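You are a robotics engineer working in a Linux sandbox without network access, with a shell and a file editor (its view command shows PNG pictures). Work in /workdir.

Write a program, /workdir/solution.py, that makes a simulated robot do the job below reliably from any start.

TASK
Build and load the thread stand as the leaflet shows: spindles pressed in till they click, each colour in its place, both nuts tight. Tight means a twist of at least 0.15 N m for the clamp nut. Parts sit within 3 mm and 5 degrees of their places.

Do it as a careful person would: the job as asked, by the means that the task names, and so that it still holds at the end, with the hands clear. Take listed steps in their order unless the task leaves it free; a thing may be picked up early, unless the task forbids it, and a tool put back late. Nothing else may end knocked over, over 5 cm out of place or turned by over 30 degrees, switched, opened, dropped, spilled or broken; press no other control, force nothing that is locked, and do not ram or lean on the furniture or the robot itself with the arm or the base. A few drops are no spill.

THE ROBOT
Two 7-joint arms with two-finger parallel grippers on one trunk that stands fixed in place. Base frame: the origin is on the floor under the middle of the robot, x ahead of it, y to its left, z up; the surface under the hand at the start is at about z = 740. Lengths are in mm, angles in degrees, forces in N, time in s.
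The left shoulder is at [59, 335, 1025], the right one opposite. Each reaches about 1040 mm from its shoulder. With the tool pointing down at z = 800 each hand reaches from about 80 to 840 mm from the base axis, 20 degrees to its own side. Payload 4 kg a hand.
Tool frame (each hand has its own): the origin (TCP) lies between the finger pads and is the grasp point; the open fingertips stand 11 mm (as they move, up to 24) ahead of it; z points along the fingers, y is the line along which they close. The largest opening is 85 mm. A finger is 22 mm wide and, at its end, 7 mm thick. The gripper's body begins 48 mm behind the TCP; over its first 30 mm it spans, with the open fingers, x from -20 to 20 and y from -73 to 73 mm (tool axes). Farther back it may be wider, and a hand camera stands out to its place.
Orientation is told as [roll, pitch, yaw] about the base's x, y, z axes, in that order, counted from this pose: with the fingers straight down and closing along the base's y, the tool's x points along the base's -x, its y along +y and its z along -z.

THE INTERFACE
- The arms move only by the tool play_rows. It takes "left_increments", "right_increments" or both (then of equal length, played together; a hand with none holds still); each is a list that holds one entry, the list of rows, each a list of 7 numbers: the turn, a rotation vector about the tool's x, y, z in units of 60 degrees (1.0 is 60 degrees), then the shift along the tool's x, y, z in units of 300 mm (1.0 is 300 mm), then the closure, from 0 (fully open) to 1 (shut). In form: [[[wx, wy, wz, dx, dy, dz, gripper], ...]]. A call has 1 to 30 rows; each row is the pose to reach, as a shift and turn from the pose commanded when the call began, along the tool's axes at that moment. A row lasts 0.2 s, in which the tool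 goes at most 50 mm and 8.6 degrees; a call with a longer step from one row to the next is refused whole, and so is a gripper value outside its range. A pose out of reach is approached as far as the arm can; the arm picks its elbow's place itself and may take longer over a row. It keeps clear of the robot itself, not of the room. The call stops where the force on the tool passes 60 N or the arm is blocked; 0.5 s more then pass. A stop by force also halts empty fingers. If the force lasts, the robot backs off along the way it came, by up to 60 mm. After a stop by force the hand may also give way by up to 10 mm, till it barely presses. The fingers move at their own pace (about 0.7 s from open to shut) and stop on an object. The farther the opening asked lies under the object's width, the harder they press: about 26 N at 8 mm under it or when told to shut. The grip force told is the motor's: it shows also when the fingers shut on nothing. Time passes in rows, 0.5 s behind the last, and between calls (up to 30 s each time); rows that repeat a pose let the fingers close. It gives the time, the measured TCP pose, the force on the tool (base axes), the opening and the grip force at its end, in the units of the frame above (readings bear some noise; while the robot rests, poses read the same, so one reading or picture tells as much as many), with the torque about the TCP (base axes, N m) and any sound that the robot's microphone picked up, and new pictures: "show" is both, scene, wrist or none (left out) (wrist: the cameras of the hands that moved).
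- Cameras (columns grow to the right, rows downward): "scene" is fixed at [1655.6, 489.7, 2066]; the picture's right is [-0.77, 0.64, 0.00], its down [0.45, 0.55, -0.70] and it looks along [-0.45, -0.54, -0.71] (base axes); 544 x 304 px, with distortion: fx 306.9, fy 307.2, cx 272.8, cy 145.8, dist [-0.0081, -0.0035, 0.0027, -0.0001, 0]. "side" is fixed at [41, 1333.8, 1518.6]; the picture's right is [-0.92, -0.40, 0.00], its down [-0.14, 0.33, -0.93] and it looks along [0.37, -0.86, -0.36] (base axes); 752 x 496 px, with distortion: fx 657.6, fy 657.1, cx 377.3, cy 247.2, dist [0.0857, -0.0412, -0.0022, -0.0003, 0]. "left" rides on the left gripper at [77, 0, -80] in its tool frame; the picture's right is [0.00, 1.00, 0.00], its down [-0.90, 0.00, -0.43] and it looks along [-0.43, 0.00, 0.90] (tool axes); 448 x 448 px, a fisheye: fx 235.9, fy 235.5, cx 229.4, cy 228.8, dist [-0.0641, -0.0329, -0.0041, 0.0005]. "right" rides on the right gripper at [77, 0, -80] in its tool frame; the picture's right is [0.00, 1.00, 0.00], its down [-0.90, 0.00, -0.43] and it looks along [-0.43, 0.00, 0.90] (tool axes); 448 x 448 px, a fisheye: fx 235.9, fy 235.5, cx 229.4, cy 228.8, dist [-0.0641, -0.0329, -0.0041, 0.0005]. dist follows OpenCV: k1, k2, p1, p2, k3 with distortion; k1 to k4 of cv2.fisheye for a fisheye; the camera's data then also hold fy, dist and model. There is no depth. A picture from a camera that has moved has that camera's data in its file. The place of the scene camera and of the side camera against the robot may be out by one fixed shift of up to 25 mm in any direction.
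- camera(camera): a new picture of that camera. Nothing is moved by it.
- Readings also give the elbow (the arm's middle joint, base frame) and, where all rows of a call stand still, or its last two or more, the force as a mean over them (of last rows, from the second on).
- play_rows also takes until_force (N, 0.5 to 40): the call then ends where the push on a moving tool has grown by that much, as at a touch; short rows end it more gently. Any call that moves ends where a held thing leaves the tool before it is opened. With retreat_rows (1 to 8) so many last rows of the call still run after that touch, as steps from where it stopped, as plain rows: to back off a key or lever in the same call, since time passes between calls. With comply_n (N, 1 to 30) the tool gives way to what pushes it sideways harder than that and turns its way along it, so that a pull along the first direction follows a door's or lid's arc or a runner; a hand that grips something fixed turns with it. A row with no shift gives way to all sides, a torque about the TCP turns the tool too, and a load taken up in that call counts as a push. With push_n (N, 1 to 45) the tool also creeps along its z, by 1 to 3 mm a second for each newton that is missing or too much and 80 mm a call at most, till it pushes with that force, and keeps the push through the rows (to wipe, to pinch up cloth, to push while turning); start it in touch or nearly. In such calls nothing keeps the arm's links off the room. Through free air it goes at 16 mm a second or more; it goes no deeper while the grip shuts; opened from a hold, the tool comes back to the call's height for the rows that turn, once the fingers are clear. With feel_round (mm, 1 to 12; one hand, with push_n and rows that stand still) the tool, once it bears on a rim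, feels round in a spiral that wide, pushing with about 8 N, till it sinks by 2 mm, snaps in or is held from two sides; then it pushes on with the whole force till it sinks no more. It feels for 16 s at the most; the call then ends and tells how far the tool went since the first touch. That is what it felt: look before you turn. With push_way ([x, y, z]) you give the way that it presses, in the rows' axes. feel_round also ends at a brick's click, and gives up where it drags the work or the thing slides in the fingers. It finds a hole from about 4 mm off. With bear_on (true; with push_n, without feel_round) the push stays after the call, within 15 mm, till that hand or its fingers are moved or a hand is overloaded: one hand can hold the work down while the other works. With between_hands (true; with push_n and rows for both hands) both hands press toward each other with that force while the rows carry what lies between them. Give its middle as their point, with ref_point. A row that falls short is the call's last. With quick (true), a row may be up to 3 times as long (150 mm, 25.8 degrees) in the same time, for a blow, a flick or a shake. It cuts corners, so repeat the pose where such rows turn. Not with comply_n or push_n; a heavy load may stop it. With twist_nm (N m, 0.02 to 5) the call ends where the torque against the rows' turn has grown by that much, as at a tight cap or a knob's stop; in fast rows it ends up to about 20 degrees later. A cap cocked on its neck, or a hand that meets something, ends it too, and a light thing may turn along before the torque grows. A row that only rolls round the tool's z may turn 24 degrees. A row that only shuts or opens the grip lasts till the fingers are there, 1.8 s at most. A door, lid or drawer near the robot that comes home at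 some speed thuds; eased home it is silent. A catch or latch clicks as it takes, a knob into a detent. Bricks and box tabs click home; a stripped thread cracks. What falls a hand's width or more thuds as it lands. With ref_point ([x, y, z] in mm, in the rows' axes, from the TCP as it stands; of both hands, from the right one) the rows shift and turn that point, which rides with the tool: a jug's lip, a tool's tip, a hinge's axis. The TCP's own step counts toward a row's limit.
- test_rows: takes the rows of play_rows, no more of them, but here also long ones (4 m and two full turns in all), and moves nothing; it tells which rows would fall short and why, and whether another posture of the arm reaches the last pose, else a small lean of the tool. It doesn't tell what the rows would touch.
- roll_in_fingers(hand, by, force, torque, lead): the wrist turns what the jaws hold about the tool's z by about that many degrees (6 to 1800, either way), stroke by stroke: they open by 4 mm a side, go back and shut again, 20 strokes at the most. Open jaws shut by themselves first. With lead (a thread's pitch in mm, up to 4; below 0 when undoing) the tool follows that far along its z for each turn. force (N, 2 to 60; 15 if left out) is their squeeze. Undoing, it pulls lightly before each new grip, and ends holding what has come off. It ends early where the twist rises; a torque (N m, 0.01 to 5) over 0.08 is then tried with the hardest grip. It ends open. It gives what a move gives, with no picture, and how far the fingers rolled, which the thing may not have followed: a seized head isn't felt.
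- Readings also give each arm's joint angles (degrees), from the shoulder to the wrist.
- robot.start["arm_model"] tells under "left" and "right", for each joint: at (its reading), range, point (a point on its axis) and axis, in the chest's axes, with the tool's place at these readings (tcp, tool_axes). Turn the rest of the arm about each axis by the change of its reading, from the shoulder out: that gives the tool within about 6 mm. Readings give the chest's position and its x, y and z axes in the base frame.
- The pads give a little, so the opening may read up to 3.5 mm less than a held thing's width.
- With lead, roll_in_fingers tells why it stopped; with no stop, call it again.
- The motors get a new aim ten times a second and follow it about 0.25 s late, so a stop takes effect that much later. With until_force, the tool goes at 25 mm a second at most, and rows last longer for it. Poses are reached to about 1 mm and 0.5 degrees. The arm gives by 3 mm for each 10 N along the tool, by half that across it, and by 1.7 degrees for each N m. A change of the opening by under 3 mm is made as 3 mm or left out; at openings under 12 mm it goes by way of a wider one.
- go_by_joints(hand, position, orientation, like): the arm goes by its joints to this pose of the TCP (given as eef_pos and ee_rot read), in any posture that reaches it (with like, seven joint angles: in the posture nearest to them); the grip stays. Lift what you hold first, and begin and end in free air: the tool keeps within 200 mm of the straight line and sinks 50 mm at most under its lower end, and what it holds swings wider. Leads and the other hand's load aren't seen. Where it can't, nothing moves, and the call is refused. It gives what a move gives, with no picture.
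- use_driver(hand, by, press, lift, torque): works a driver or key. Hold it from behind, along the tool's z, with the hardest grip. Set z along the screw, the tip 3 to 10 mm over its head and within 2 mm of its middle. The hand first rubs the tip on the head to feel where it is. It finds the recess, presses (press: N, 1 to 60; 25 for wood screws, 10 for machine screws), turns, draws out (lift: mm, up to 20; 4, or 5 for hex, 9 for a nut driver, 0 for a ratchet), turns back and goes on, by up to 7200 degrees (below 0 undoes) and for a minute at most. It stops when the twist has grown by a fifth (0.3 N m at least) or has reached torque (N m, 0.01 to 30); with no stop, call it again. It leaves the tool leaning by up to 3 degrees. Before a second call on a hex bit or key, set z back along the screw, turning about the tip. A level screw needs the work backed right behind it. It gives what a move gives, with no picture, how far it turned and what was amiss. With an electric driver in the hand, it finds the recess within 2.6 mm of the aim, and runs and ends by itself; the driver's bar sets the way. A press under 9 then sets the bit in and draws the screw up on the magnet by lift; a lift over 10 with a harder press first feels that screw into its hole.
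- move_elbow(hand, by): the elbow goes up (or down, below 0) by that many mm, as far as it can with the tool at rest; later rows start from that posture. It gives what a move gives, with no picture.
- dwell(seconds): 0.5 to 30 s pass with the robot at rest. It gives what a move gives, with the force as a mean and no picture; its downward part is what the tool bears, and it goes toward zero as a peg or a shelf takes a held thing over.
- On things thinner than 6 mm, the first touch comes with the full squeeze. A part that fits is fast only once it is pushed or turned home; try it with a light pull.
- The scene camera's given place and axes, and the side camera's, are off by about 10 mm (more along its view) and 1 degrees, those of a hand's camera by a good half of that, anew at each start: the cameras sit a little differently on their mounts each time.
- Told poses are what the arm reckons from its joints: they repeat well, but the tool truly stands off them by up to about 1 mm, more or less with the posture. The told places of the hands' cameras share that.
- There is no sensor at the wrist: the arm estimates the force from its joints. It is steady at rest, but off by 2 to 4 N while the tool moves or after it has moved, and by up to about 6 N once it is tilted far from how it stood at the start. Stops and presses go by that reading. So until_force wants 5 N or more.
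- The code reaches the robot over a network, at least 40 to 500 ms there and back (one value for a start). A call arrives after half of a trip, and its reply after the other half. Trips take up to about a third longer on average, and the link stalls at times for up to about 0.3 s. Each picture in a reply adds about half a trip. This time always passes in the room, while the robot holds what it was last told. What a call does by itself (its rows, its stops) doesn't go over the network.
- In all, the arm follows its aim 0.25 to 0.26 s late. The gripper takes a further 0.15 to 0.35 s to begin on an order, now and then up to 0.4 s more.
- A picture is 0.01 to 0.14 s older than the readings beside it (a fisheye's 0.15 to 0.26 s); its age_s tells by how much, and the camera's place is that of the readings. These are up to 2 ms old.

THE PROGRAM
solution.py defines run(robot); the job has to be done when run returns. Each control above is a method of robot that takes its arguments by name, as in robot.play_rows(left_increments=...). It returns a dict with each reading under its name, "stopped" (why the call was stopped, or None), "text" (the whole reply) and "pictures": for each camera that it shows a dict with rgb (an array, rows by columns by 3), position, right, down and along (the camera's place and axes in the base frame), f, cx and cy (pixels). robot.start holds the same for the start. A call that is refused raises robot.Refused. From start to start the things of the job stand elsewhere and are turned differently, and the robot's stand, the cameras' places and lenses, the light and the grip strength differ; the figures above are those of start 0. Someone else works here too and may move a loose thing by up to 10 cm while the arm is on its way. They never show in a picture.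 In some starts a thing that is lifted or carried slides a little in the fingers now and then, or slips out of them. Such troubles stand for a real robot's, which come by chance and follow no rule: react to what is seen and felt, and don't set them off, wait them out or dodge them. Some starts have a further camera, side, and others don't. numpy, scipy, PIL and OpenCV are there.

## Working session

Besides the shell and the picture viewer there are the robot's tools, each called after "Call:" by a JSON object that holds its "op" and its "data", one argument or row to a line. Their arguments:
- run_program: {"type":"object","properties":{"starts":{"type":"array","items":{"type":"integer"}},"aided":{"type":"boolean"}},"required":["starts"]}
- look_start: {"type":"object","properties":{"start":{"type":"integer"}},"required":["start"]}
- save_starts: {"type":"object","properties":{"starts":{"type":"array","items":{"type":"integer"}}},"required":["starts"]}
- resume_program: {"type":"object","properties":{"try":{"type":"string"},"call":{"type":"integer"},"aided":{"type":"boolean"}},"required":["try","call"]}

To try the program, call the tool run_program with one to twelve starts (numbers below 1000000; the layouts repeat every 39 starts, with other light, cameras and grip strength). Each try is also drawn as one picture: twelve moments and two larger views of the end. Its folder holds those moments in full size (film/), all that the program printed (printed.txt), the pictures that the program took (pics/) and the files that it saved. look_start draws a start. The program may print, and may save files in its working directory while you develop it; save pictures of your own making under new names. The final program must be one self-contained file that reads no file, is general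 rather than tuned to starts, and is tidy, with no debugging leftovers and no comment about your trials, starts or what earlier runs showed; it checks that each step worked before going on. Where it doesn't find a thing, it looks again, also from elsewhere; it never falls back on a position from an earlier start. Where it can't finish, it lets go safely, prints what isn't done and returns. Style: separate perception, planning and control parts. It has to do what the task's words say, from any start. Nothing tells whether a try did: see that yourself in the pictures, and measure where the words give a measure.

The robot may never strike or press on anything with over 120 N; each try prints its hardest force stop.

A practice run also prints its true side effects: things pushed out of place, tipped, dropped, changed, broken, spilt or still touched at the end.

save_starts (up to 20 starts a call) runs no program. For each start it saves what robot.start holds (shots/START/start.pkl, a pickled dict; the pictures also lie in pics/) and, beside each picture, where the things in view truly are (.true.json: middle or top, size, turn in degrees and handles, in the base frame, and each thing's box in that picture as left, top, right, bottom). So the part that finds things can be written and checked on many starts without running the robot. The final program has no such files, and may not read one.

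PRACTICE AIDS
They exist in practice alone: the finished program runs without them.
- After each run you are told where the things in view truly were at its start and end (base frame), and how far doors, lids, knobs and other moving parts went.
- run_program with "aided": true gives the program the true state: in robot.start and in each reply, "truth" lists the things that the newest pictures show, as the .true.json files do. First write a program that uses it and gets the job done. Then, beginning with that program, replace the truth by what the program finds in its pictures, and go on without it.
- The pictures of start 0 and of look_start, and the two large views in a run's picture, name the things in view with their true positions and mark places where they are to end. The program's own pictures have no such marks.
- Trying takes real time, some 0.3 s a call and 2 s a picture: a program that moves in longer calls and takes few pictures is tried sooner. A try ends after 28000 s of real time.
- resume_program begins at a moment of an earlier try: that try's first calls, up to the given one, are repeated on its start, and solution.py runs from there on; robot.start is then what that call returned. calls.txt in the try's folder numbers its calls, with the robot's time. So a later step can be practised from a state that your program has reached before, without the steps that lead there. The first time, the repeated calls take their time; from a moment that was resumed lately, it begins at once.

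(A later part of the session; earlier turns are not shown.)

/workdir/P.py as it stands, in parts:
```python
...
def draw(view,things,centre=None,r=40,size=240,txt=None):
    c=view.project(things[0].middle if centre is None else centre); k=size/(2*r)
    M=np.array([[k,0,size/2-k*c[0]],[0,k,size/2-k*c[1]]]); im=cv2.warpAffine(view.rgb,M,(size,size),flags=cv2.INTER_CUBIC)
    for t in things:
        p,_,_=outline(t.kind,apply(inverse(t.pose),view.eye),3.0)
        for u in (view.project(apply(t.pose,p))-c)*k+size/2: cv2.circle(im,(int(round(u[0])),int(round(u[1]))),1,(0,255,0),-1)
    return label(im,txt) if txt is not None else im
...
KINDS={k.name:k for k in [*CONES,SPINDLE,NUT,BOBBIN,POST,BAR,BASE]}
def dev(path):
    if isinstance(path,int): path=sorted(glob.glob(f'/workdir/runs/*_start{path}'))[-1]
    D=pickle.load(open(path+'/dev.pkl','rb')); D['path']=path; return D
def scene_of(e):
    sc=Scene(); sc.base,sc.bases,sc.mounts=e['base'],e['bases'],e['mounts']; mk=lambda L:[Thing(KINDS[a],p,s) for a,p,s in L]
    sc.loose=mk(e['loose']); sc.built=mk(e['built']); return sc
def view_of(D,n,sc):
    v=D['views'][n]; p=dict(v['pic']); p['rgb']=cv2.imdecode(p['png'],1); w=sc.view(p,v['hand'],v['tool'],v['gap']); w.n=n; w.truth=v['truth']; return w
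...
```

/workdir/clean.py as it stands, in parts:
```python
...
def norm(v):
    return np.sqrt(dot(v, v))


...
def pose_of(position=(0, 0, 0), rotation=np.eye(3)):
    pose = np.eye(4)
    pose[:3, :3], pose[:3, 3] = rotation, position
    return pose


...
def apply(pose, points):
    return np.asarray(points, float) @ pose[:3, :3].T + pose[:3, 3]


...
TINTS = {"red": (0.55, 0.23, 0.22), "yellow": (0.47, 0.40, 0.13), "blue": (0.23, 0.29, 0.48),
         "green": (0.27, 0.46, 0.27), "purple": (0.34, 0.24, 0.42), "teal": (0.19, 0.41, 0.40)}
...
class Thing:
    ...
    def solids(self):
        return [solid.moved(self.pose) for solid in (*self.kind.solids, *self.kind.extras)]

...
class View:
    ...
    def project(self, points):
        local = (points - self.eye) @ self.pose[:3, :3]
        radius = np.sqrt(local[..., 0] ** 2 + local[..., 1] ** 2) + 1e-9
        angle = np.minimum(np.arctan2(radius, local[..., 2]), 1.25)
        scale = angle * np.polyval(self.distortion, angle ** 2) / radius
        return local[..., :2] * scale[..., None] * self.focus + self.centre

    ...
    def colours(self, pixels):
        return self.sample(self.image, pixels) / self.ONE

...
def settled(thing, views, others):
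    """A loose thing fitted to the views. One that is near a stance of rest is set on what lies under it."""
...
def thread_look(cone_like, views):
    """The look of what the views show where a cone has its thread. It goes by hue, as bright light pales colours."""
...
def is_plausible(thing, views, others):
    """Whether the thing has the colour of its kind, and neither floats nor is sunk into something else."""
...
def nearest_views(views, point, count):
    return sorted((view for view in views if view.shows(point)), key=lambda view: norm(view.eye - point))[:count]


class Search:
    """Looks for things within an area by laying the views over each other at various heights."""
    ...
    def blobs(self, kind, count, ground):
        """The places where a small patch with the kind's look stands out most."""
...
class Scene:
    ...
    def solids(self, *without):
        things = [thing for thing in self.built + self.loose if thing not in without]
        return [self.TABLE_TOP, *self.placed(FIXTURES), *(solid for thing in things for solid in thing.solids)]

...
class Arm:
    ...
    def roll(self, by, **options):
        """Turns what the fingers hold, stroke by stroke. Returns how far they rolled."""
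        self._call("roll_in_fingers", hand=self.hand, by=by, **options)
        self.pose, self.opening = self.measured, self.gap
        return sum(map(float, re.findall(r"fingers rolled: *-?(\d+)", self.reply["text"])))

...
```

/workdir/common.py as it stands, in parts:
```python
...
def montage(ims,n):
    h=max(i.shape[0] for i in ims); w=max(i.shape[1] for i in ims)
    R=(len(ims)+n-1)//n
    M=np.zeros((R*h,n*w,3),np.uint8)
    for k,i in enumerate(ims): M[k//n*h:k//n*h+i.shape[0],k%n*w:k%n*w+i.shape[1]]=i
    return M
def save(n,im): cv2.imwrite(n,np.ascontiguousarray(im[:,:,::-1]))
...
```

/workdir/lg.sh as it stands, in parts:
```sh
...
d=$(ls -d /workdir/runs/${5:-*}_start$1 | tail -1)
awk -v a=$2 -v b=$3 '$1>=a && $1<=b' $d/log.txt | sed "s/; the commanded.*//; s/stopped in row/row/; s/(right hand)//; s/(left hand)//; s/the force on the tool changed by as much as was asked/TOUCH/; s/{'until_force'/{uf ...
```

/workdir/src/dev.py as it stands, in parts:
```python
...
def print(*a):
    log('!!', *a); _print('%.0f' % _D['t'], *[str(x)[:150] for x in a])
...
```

```bash
cd /workdir; grep -E "search|found|PLAN .*cone|!!|recheck.*(white|purple)" runs/026_start309/log.txt | grep -vE "spindle|nut|bobbin|post|bar" | sed 's/\.0\b//g; s/ real [0-9]*//' | cut -c1-165 | head -70
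```

```text
  71.1 search 9 [604,-115,770] [290,590] views 1 20 33s
  71.1   found red cone [551,215,786] 0.85 tilt 0 true-seen [0.8,-1.1,-0.4] tilt 0/0
  71.1   found yellow cone [632,313,786] 0.85 tilt 0 true-seen [0.8,-0.9,-0.4] tilt 0/0
  71.1   found green cone [547,83,786] 0.72 tilt 0 true-seen [0.3,-1.5,-0.4] tilt 0/0
 100.5 search ['green cone'] [547,83,786] [71,71] views 21 3 4s
 100.5   found green cone [546,81,786] 0.75 tilt 0 true-seen [0.6,1.1,-0.4] tilt 0/0
 150.5 search ['blue cone', 'purple cone', 'white cone'] [604,-115,770] [290,590] views 1 34 11s
 248.4 search ['blue cone', 'purple cone', 'white cone'] [604,-115,770] [290,590] views 1 66 16s
 619.3 PLAN the red cone: red cone right direct cost 0.4 from [551,215,786] tilt 0 tool 10 10 hold [0.5,0,45.2] w 38.5 52.5 52.5 0.5s
 647.1 PLAN the yellow cone: yellow cone left direct cost 1.2 from [632,313,786] tilt 0 tool 20 20 hold [-1.6,0,46.9] w 38.5 52.5 52.5 1.0s
 715 search ['blue cone', 'purple cone', 'white cone'] [604,-115,770] [290,590] views 112 12 8s
 715   found blue cone [413,212,786] 0.84 tilt 0 true-seen [0.5,-1.1,-0.4] tilt 0/0
 759.6 search ['purple cone', 'white cone'] [604,-115,770] [290,590] views 112 26 8s
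 857.7 search ['purple cone', 'white cone'] [604,-115,770] [290,590] views 112 58 19s
 857.7   found white cone [420,-73,772] 0.60 tilt 94 true-seen [138.1,382.4,13.7] tilt 0/94
 888.7 search ['white cone'] [420,-73,772] [71,71] views 170 3 3s
 888.7   found white cone [422,-84,787] 0.52 tilt 60 true-seen [135.6,392.8,-1.2] tilt 0/60
 888.7 search ['purple cone', 'white cone'] [604,-115,770] [290,590] views 112 58 12s
 888.7 PLAN the blue cone: blue cone right direct cost 0.4 from [413,212,786] tilt 0 tool 0 0 hold [-0,0,45.2] w 38.5 52.5 52.5 0.6s
 929.2 PLAN the green cone: green cone right direct cost 0.4 from [546,81,786] tilt 0 tool 0 0 hold [-0,0,51.2] w 38.5 52.5 52.5 0.7s
 963.1 PLAN the white cone: white cone right direct cost 1.3 from [422,-84,787] tilt 60 tool 30 30 hold [-4.4,0,50.1] w 38.5 52.5 52.5 0.7s
 970.7 recheck True white cone view 179 0.48 moved [-0.2,-0.2,-0.5] true-seen [135.9,392.9,-0.7] tilt 0/57
 982.6 !! Setback with the white cone: the fingers did not get hold of it
 993.3 search ['purple cone', 'white cone'] [422,-84,752] [190,190] views 181 3 6s
 993.3   found white cone [423,-82,781] 0.38 tilt 64 true-seen [134.9,391,5.2] tilt 0/64
1011.4 search ['white cone'] [423,-82,781] [71,71] views 184 3 3s
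1011.4   found white cone [422,-74,785] 0.38 tilt 62 true-seen [136.3,383.4,1] tilt 0/62
1011.4 search ['purple cone', 'white cone'] [422,-84,752] [190,190] views 181 3 5s
1050 search ['purple cone', 'white cone'] [604,-115,770] [290,590] views 187 12 5s
1091.5 search ['purple cone', 'white cone'] [604,-115,770] [290,590] views 187 26 7s
1091.5   found white cone [420,-74,770] 0.59 tilt 98 true-seen [137.7,383.3,15.9] tilt 0/98
1117.1 search ['white cone'] [420,-74,770] [71,71] views 213 3 4s
1117.1 search ['purple cone', 'white cone'] [604,-115,770] [290,590] views 187 26 8s
1117.1   found white cone [616,-143,803] 0.47 tilt 71 true-seen [-58.1,451.9,-16.7] tilt 0/71
1138.2 search ['white cone'] [616,-143,803] [71,71] views 216 3 1s
1138.2 search ['purple cone', 'white cone'] [604,-115,770] [290,590] views 187 26 6s
1234 search ['purple cone', 'white cone'] [604,-115,770] [290,590] views 187 58 13s
1234   found white cone [420,-75,771] 0.54 tilt 96 true-seen [137.8,384,15.4] tilt 0/96
1261.1 search ['white cone'] [420,-75,771] [71,71] views 251 3 5s
1261.1   found white cone [481,-80,780] 0.48 tilt 80 true-seen [76.9,389.3,5.7] tilt 0/80
1261.1 search ['purple cone', 'white cone'] [604,-115,770] [290,590] views 187 58 11s
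1261.1   found white cone [484,-74,771] 0.47 tilt 91 true-seen [74.1,383.2,14.8] tilt 0/91
1288.8 search ['white cone'] [484,-74,771] [71,71] views 254 3 5s
1288.8   found white cone [422,-145,775] 0.46 tilt 111 true-seen [135.6,454.2,11.4] tilt 0/111
1288.8 search ['purple cone', 'white cone'] [604,-115,770] [290,590] views 187 58 12s
1288.8   found white cone [420,-150,772] 0.45 tilt 94 true-seen [137.6,458.8,13.7] tilt 0/94
1316.6 search ['white cone'] [420,-150,772] [71,71] views 257 3 4s
1316.6   found white cone [482,-80,775] 0.55 tilt 91 true-seen [76.3,389.4,10.7] tilt 0/91
1316.6 PLAN the white cone: white cone right detour to [498,110,775] tilt 94 cost 11.5 from [482,-80,775] tilt 91 tool 22 16 hold [-18.6,0,38.9] w 38.5 52.5 52.5 2.9
1335.7 recheck True white cone view 260 0.49 moved [1.4,4,-4.1] true-seen [74.9,385.4,14.8] tilt 0/92
1335.7 !! Setback with the white cone: it lies otherwise than it seemed
1335.7 PLAN the white cone: white cone right detour to [465,51,775] tilt 94 cost 18.6 from [483,-76,771] tilt 92 tool 22 6 hold [18.8,0,30] w 38.5 44.5 52.5 2.4s
1345.7 recheck True white cone view 261 0.48 moved [-0.2,1,-2.4] true-seen [75.2,384.4,17.2] tilt 0/90
1356.9 !! Setback with the white cone: the fingers did not get hold of it
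1376.8 search ['purple cone', 'white cone'] [483,-75,752] [190,190] views 266 3 6s
1376.8   found white cone [418,-77,771] 0.53 tilt 90 true-seen [139.7,386,14.7] tilt 0/90
1398.6 search ['white cone'] [418,-77,771] [71,71] views 269 3 3s
1398.6   found white cone [421,-86,785] 0.39 tilt 61 true-seen [136.8,394.7,1.2] tilt 0/61
1398.6 search ['purple cone', 'white cone'] [483,-75,752] [190,190] views 266 3 5s
1439 search ['purple cone', 'white cone'] [604,-115,770] [290,590] views 272 12 6s
1439   found white cone [422,-97,790] 0.62 tilt 15 true-seen [136.3,406.3,-4.3] tilt 0/15
1452.6 search ['white cone'] [422,-97,790] [71,71] views 284 3 3s
1452.6   found white cone [482,-149,776] 0.49 tilt 94 true-seen [76,458.3,10] tilt 0/94
1452.6 search ['purple cone', 'white cone'] [604,-115,770] [290,590] views 272 12 5s
1452.6   found white cone [551,19,790] 0.53 tilt 18 true-seen [6.5,289.9,-3.8] tilt 0/18
1468.5 search ['white cone'] [551,19,790] [71,71] views 287 3 3s
1468.5 search ['purple cone', 'white cone'] [604,-115,770] [290,590] views 272 12 5s
1511.3 search ['purple cone', 'white cone'] [604,-115,770] [290,590] views 272 26 9s
1511.3   found white cone [420,-74,772] 0.52 tilt 94 true-seen [138.4,382.6,13.7] tilt 0/94
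1537.6 search ['white cone'] [420,-74,772] [71,71] views 304 3 4s
```

```bash
cd /workdir && cat t35.py; cat t36.py; for d in runs/026_*; do echo -n "${d#runs/026_} "; grep '> roll' $d/log.txt | sed -E 's/.*(fingers rolled: *[-0-9]+).*/\1/' | tr '\n' ';' | sed 's/fingers rolled://g'; grep -c twist $d/log.txt | tr '\n' ' '; tail -1 $d/log.txt; done
```

```text
from P import *
# t35.py start x y z views... : crops about a point
D=dev(int(sys.argv[1])); p=np.array(list(map(float,sys.argv[2:5]))); sc=scene_of(D['events'][-1])
save('v/a.png',montage([draw(view_of(D,int(n),sc),[],p,r=35,size=280,txt=n) for n in sys.argv[5:]],3))
from P import *
# t36.py start:firstview ... : replays a search and tells about each guess
import builtins
_l=likeliest; ims=[]
def likeliest(things,views,others):
    for g in things:
        t=settled(g,views,others); print('   guess',g.middle.round(),round(g.tilt),round(g.support,2),'->',t.middle.round(1),round(t.tilt),round(t.support,2),is_plausible(t,views,others))
        ims.extend(draw(v,[t],r=35,size=200,txt='%d %.2f'%(v.n,t.support)) for v in (views*3)[:3])
    if not things: print('   no guess')
    return _l(things,views,others)
import P; P.likeliest=likeliest
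_b=Search.blobs
def blobs(self,*a): r=_b(self,*a); print('blobs',r[:,:2].round().tolist()); return r
Search.blobs=blobs
for a in sys.argv[1:]:
    s,n=map(int,a.split(':')); D=dev(s); e=[e for e in D['events'] if e['name']=='search' and e['views'][0]==n][0]
    sc=scene_of(e); V=[view_of(D,k,sc) for k in e['views']]
    print(a,[(t.middle.round(1),round(t.tilt),round(t.support,2)) for t in sc.find_parts(V,[KINDS[k] for k in e['kinds']],e['centre'],e['half'])])
if ims: save('v/a.png',montage(ims[:24],6))
start300  900; 720; 553; 860; 720; 579;2 1382.2 END real 2849
start301  860; 900; 425; 910; 900; 361;2 1358.4 END real 2779
start303  830; 890; 450; 760; 730; 682;2 1546.6 END real 3297
start304  950; 730; 477; 1000; 720; 450;2 1526.0 END real 3101
start305  890; 720; 553; 850; 900; 434;2 1411.6 END real 2992
start307  820; 720; 630; 870; 720; 578;2 1481.3 END real 3108
start308  780; 900; 523; 830; 720; 644;2 1487.7 END real 3185
start309 0 2243.0 END real 4176
start311  810; 900; 478; 810; 720; 651;2 1308.7 END real 2733
start313  810; 900; 450; 860; 900; 320; 2;2 1296.9 END real 2777
```

```bash
cd /workdir && export OMP_NUM_THREADS=1 && cat > t62.py <<'EOF'
from P import *
D=dev(309); e=[e for e in D['events'] if e['name']=='search'][0]; sc=scene_of(e); V=[view_of(D,k,sc) for k in e['views']]; ims=[]
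T={'purple':(472,309),'white':(558,309),'blue':(413,211),'green':(547,82),'red':(552,214)}
for c,p in T.items():
    k=KINDS[c+' cone']; th=Thing(k,pose_of((*p,752))); W=nearest_views(V,th.middle,4); s=settled(th,W,sc.solids())
    skin=k.skin; pts=apply(s.pose,skin[(np.abs(skin[:,2]-34)<26)&(norm(skin[:,:2])>15)])
    col=np.vstack([v.colours(v.project(pts)) for v in W]); sh=(col+.02)/(col+.02).sum(1,keepdims=True)
    S=Search(V,sc.base[:3,3],(290,590)); g=np.full(S.open.shape,752.); B=S.blobs(k,20,g)
    d=norm(B[:,:2]-p) if len(B) else np.array([999])
    print(c,[v.n for v in W],'sup %.2f'%s.support,thread_look(s,W),is_plausible(s,W,sc.solids()),'col',np.median(col,0),'share',np.median(sh,0),'tint',TINTS.get(c),'blob rank',d.argmin(),d.min().round(),len(B))
    if c in('purple','white','blue'): ims+=[draw(v,[s] if i%2 else [],s.middle,r=50,size=240,txt=v.n) for i,v in enumerate(W)]+[cv2.resize(W[0].rgb,(240,240))]
save('v/a.png',montage(ims,5))
EOF
timeout 200 python3 t62.py
```

```text
purple [10, 9, 11, 12] sup 0.82 pale False col [0.92 0.63 0.72] share [0.39 0.28 0.32] tint (0.34, 0.24, 0.42) blob rank 0 3.0 20
white [9, 10, 11, 8] sup 0.92 pale True col [1.39 1.14 0.94] share [0.39 0.33 0.28] tint None blob rank 0 299.0 20
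blue [10, 12, 11, 9] sup 0.80 pale False col [0.72 0.65 0.76] share [0.34 0.31 0.35] tint (0.23, 0.29, 0.48) blob rank 0 2.0 20
green [14, 20, 16, 11] sup 0.71 green True col [0.72 0.84 0.59] share [0.33 0.38 0.29] tint (0.27, 0.46, 0.27) blob rank 0 1.0 20
red [11, 9, 10, 7] sup 0.85 red True col [1.14 0.61 0.53] share [0.48 0.28 0.24] tint (0.55, 0.23, 0.22) blob rank 0 4.0 20
```

View /workdir/v/a.png

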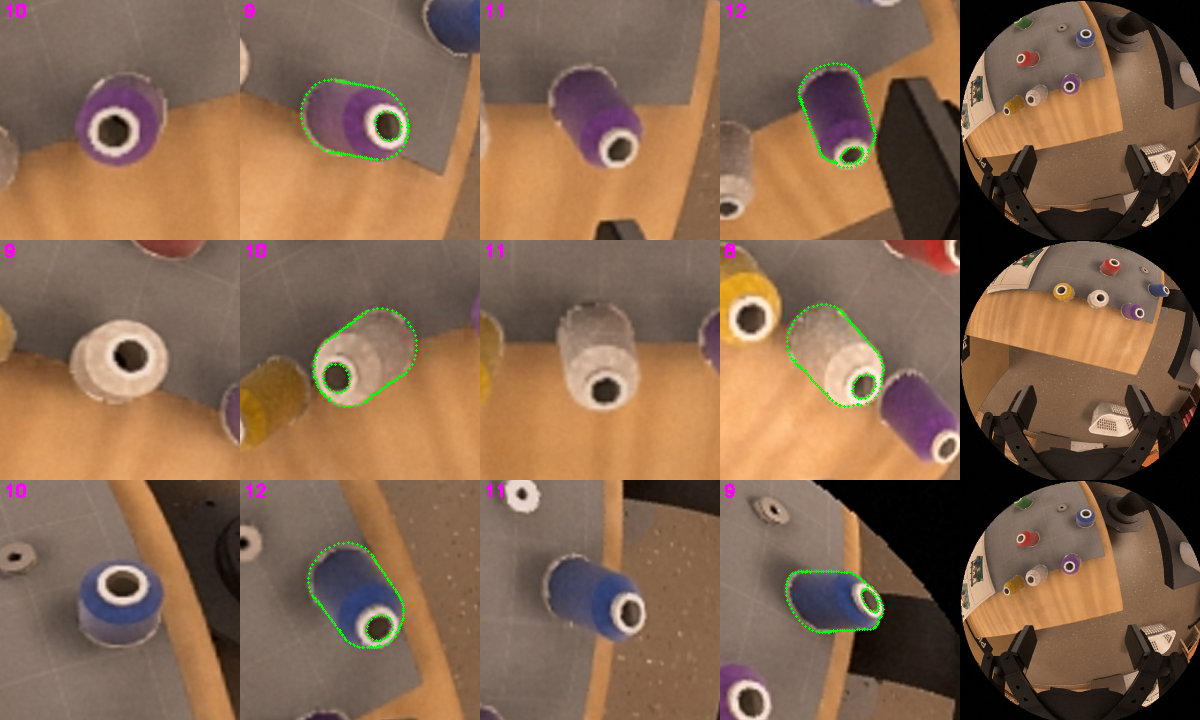

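```bash
cd /workdir && cat t62.py && grep -n "def image" -A40 src/c_sight.py && wc -l src/*.py
```

```text
from P import *
D=dev(309); e=[e for e in D['events'] if e['name']=='search'][0]; sc=scene_of(e); V=[view_of(D,k,sc) for k in e['views']]; ims=[]
T={'purple':(472,309),'white':(558,309),'blue':(413,211),'green':(547,82),'red':(552,214)}
for c,p in T.items():
    k=KINDS[c+' cone']; th=Thing(k,pose_of((*p,752))); W=nearest_views(V,th.middle,4); s=settled(th,W,sc.solids())
    skin=k.skin; pts=apply(s.pose,skin[(np.abs(skin[:,2]-34)<26)&(norm(skin[:,:2])>15)])
    col=np.vstack([v.colours(v.project(pts)) for v in W]); sh=(col+.02)/(col+.02).sum(1,keepdims=True)
    S=Search(V,sc.base[:3,3],(290,590)); g=np.full(S.open.shape,752.); B=S.blobs(k,20,g)
    d=norm(B[:,:2]-p) if len(B) else np.array([999])
    print(c,[v.n for v in W],'sup %.2f'%s.support,thread_look(s,W),is_plausible(s,W,sc.solids()),'col',np.median(col,0),'share',np.median(sh,0),'tint',TINTS.get(c),'blob rank',d.argmin(),d.min().round(),len(B))
    if c in('purple','white','blue'): ims+=[draw(v,[s] if i%2 else [],s.middle,r=50,size=240,txt=v.n) for i,v in enumerate(W)]+[cv2.resize(W[0].rgb,(240,240))]
save('v/a.png',montage(ims,5))
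64:    def image(self):
65-        """The picture with the grey of the mat as ONE."""
66-        image = cv2.GaussianBlur(self.rgb.astype(np.float32), (0, 0), 0.7)
67-        pixels = self.project(self.bench)
68-        colours = self.sample(image, pixels)[self.is_usable(pixels)]
69-        greys = colours[(np.ptp(colours, axis=1) < 0.22 * colours.max(1)) & (colours.max(1) > 70)]
70-        return np.uint16(self.ONE * image / (np.median(greys, axis=0) if len(greys) > 15 else 135))
71-
72-    @cached_property
73-    def likeness(self):
74-        """For each pixel, how well it agrees with each of the looks, and then whether it is usable, up to 255."""
75-        image = self.image / self.ONE
76-        value, shares = image.max(2), (image + 0.02) / (image + 0.02).sum(2, keepdims=True)
77-        tinted = norm(shares - np.float32(1 / 3))
78-        looks = [ramp(norm(shares - np.float32(tint)), 0.11, 0.055) * ramp(value, 0.3, 0.5) for tint in TINTS.values()]
79-        dark = ramp(np.log(value + 0.02), -0.1, -1.1) * ramp(tinted, 0.14, 0.08)
80-        pale = ramp(value, 0.8, 1.5) * ramp(tinted, 0.08, 0.05)
81-        return np.uint8(np.dstack([*looks, dark, pale, np.ones_like(value)]) * self.usable[..., None])
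82-
83-    @cached_property
84-    def edges(self):
85-        """For each pixel the strength of its edge, times the cosine and the sine of twice its direction."""
86-        strength, way = edges_in(self.image.transpose(1, 0, 2) / self.ONE, 0.012, 0.05)
87-        doubled = ndimage.gaussian_filter(strength * way ** 2, 1.2).T * (self.usable > 230)
88-        return np.int16(self.ONE * np.dstack([doubled.real, doubled.imag]))
89-
90-    def agreement(self, points, along):
91-        """How well each point lies on an edge that runs along a direction, from -1 to 1."""
92-        pixels = self.project(points)
93-        x, y = np.moveaxis(unit(self.project(points + along) - pixels), -1, 0)
94-        edges = self.sample(self.edges, pixels) / self.ONE
95-        return edges[..., 0] * (y ** 2 - x ** 2) - edges[..., 1] * 2 * x * y
96-
97-
98-def edges_in(image, faint, clear):
99-    """The strength of the edge at each pixel, and the way in which it gets brighter as a complex number."""
100-    image = cv2.GaussianBlur(np.log(image + 0.1), (0, 0), 0.6)
101-    slopes = np.gradient(image, axis=0) + 1j * np.gradient(image, axis=1)
102-    steepest = np.take_along_axis(slopes, np.abs(slopes).argmax(2)[..., None], 2)[..., 0]
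103-    return ramp(np.abs(steepest), faint, clear), steepest / (np.abs(steepest) + 1e-9)
104-
   215 src/a_geometry.py
    51 src/b_hand.py
   173 src/b_kit.py
   124 src/c_scene.py
   535 src/c_sight.py
   317 src/d_grasp.py
   259 src/d_motion.py
    98 src/dev.py
   160 src/f_arm.py
   370 src/g_job.py
  2302 total
```

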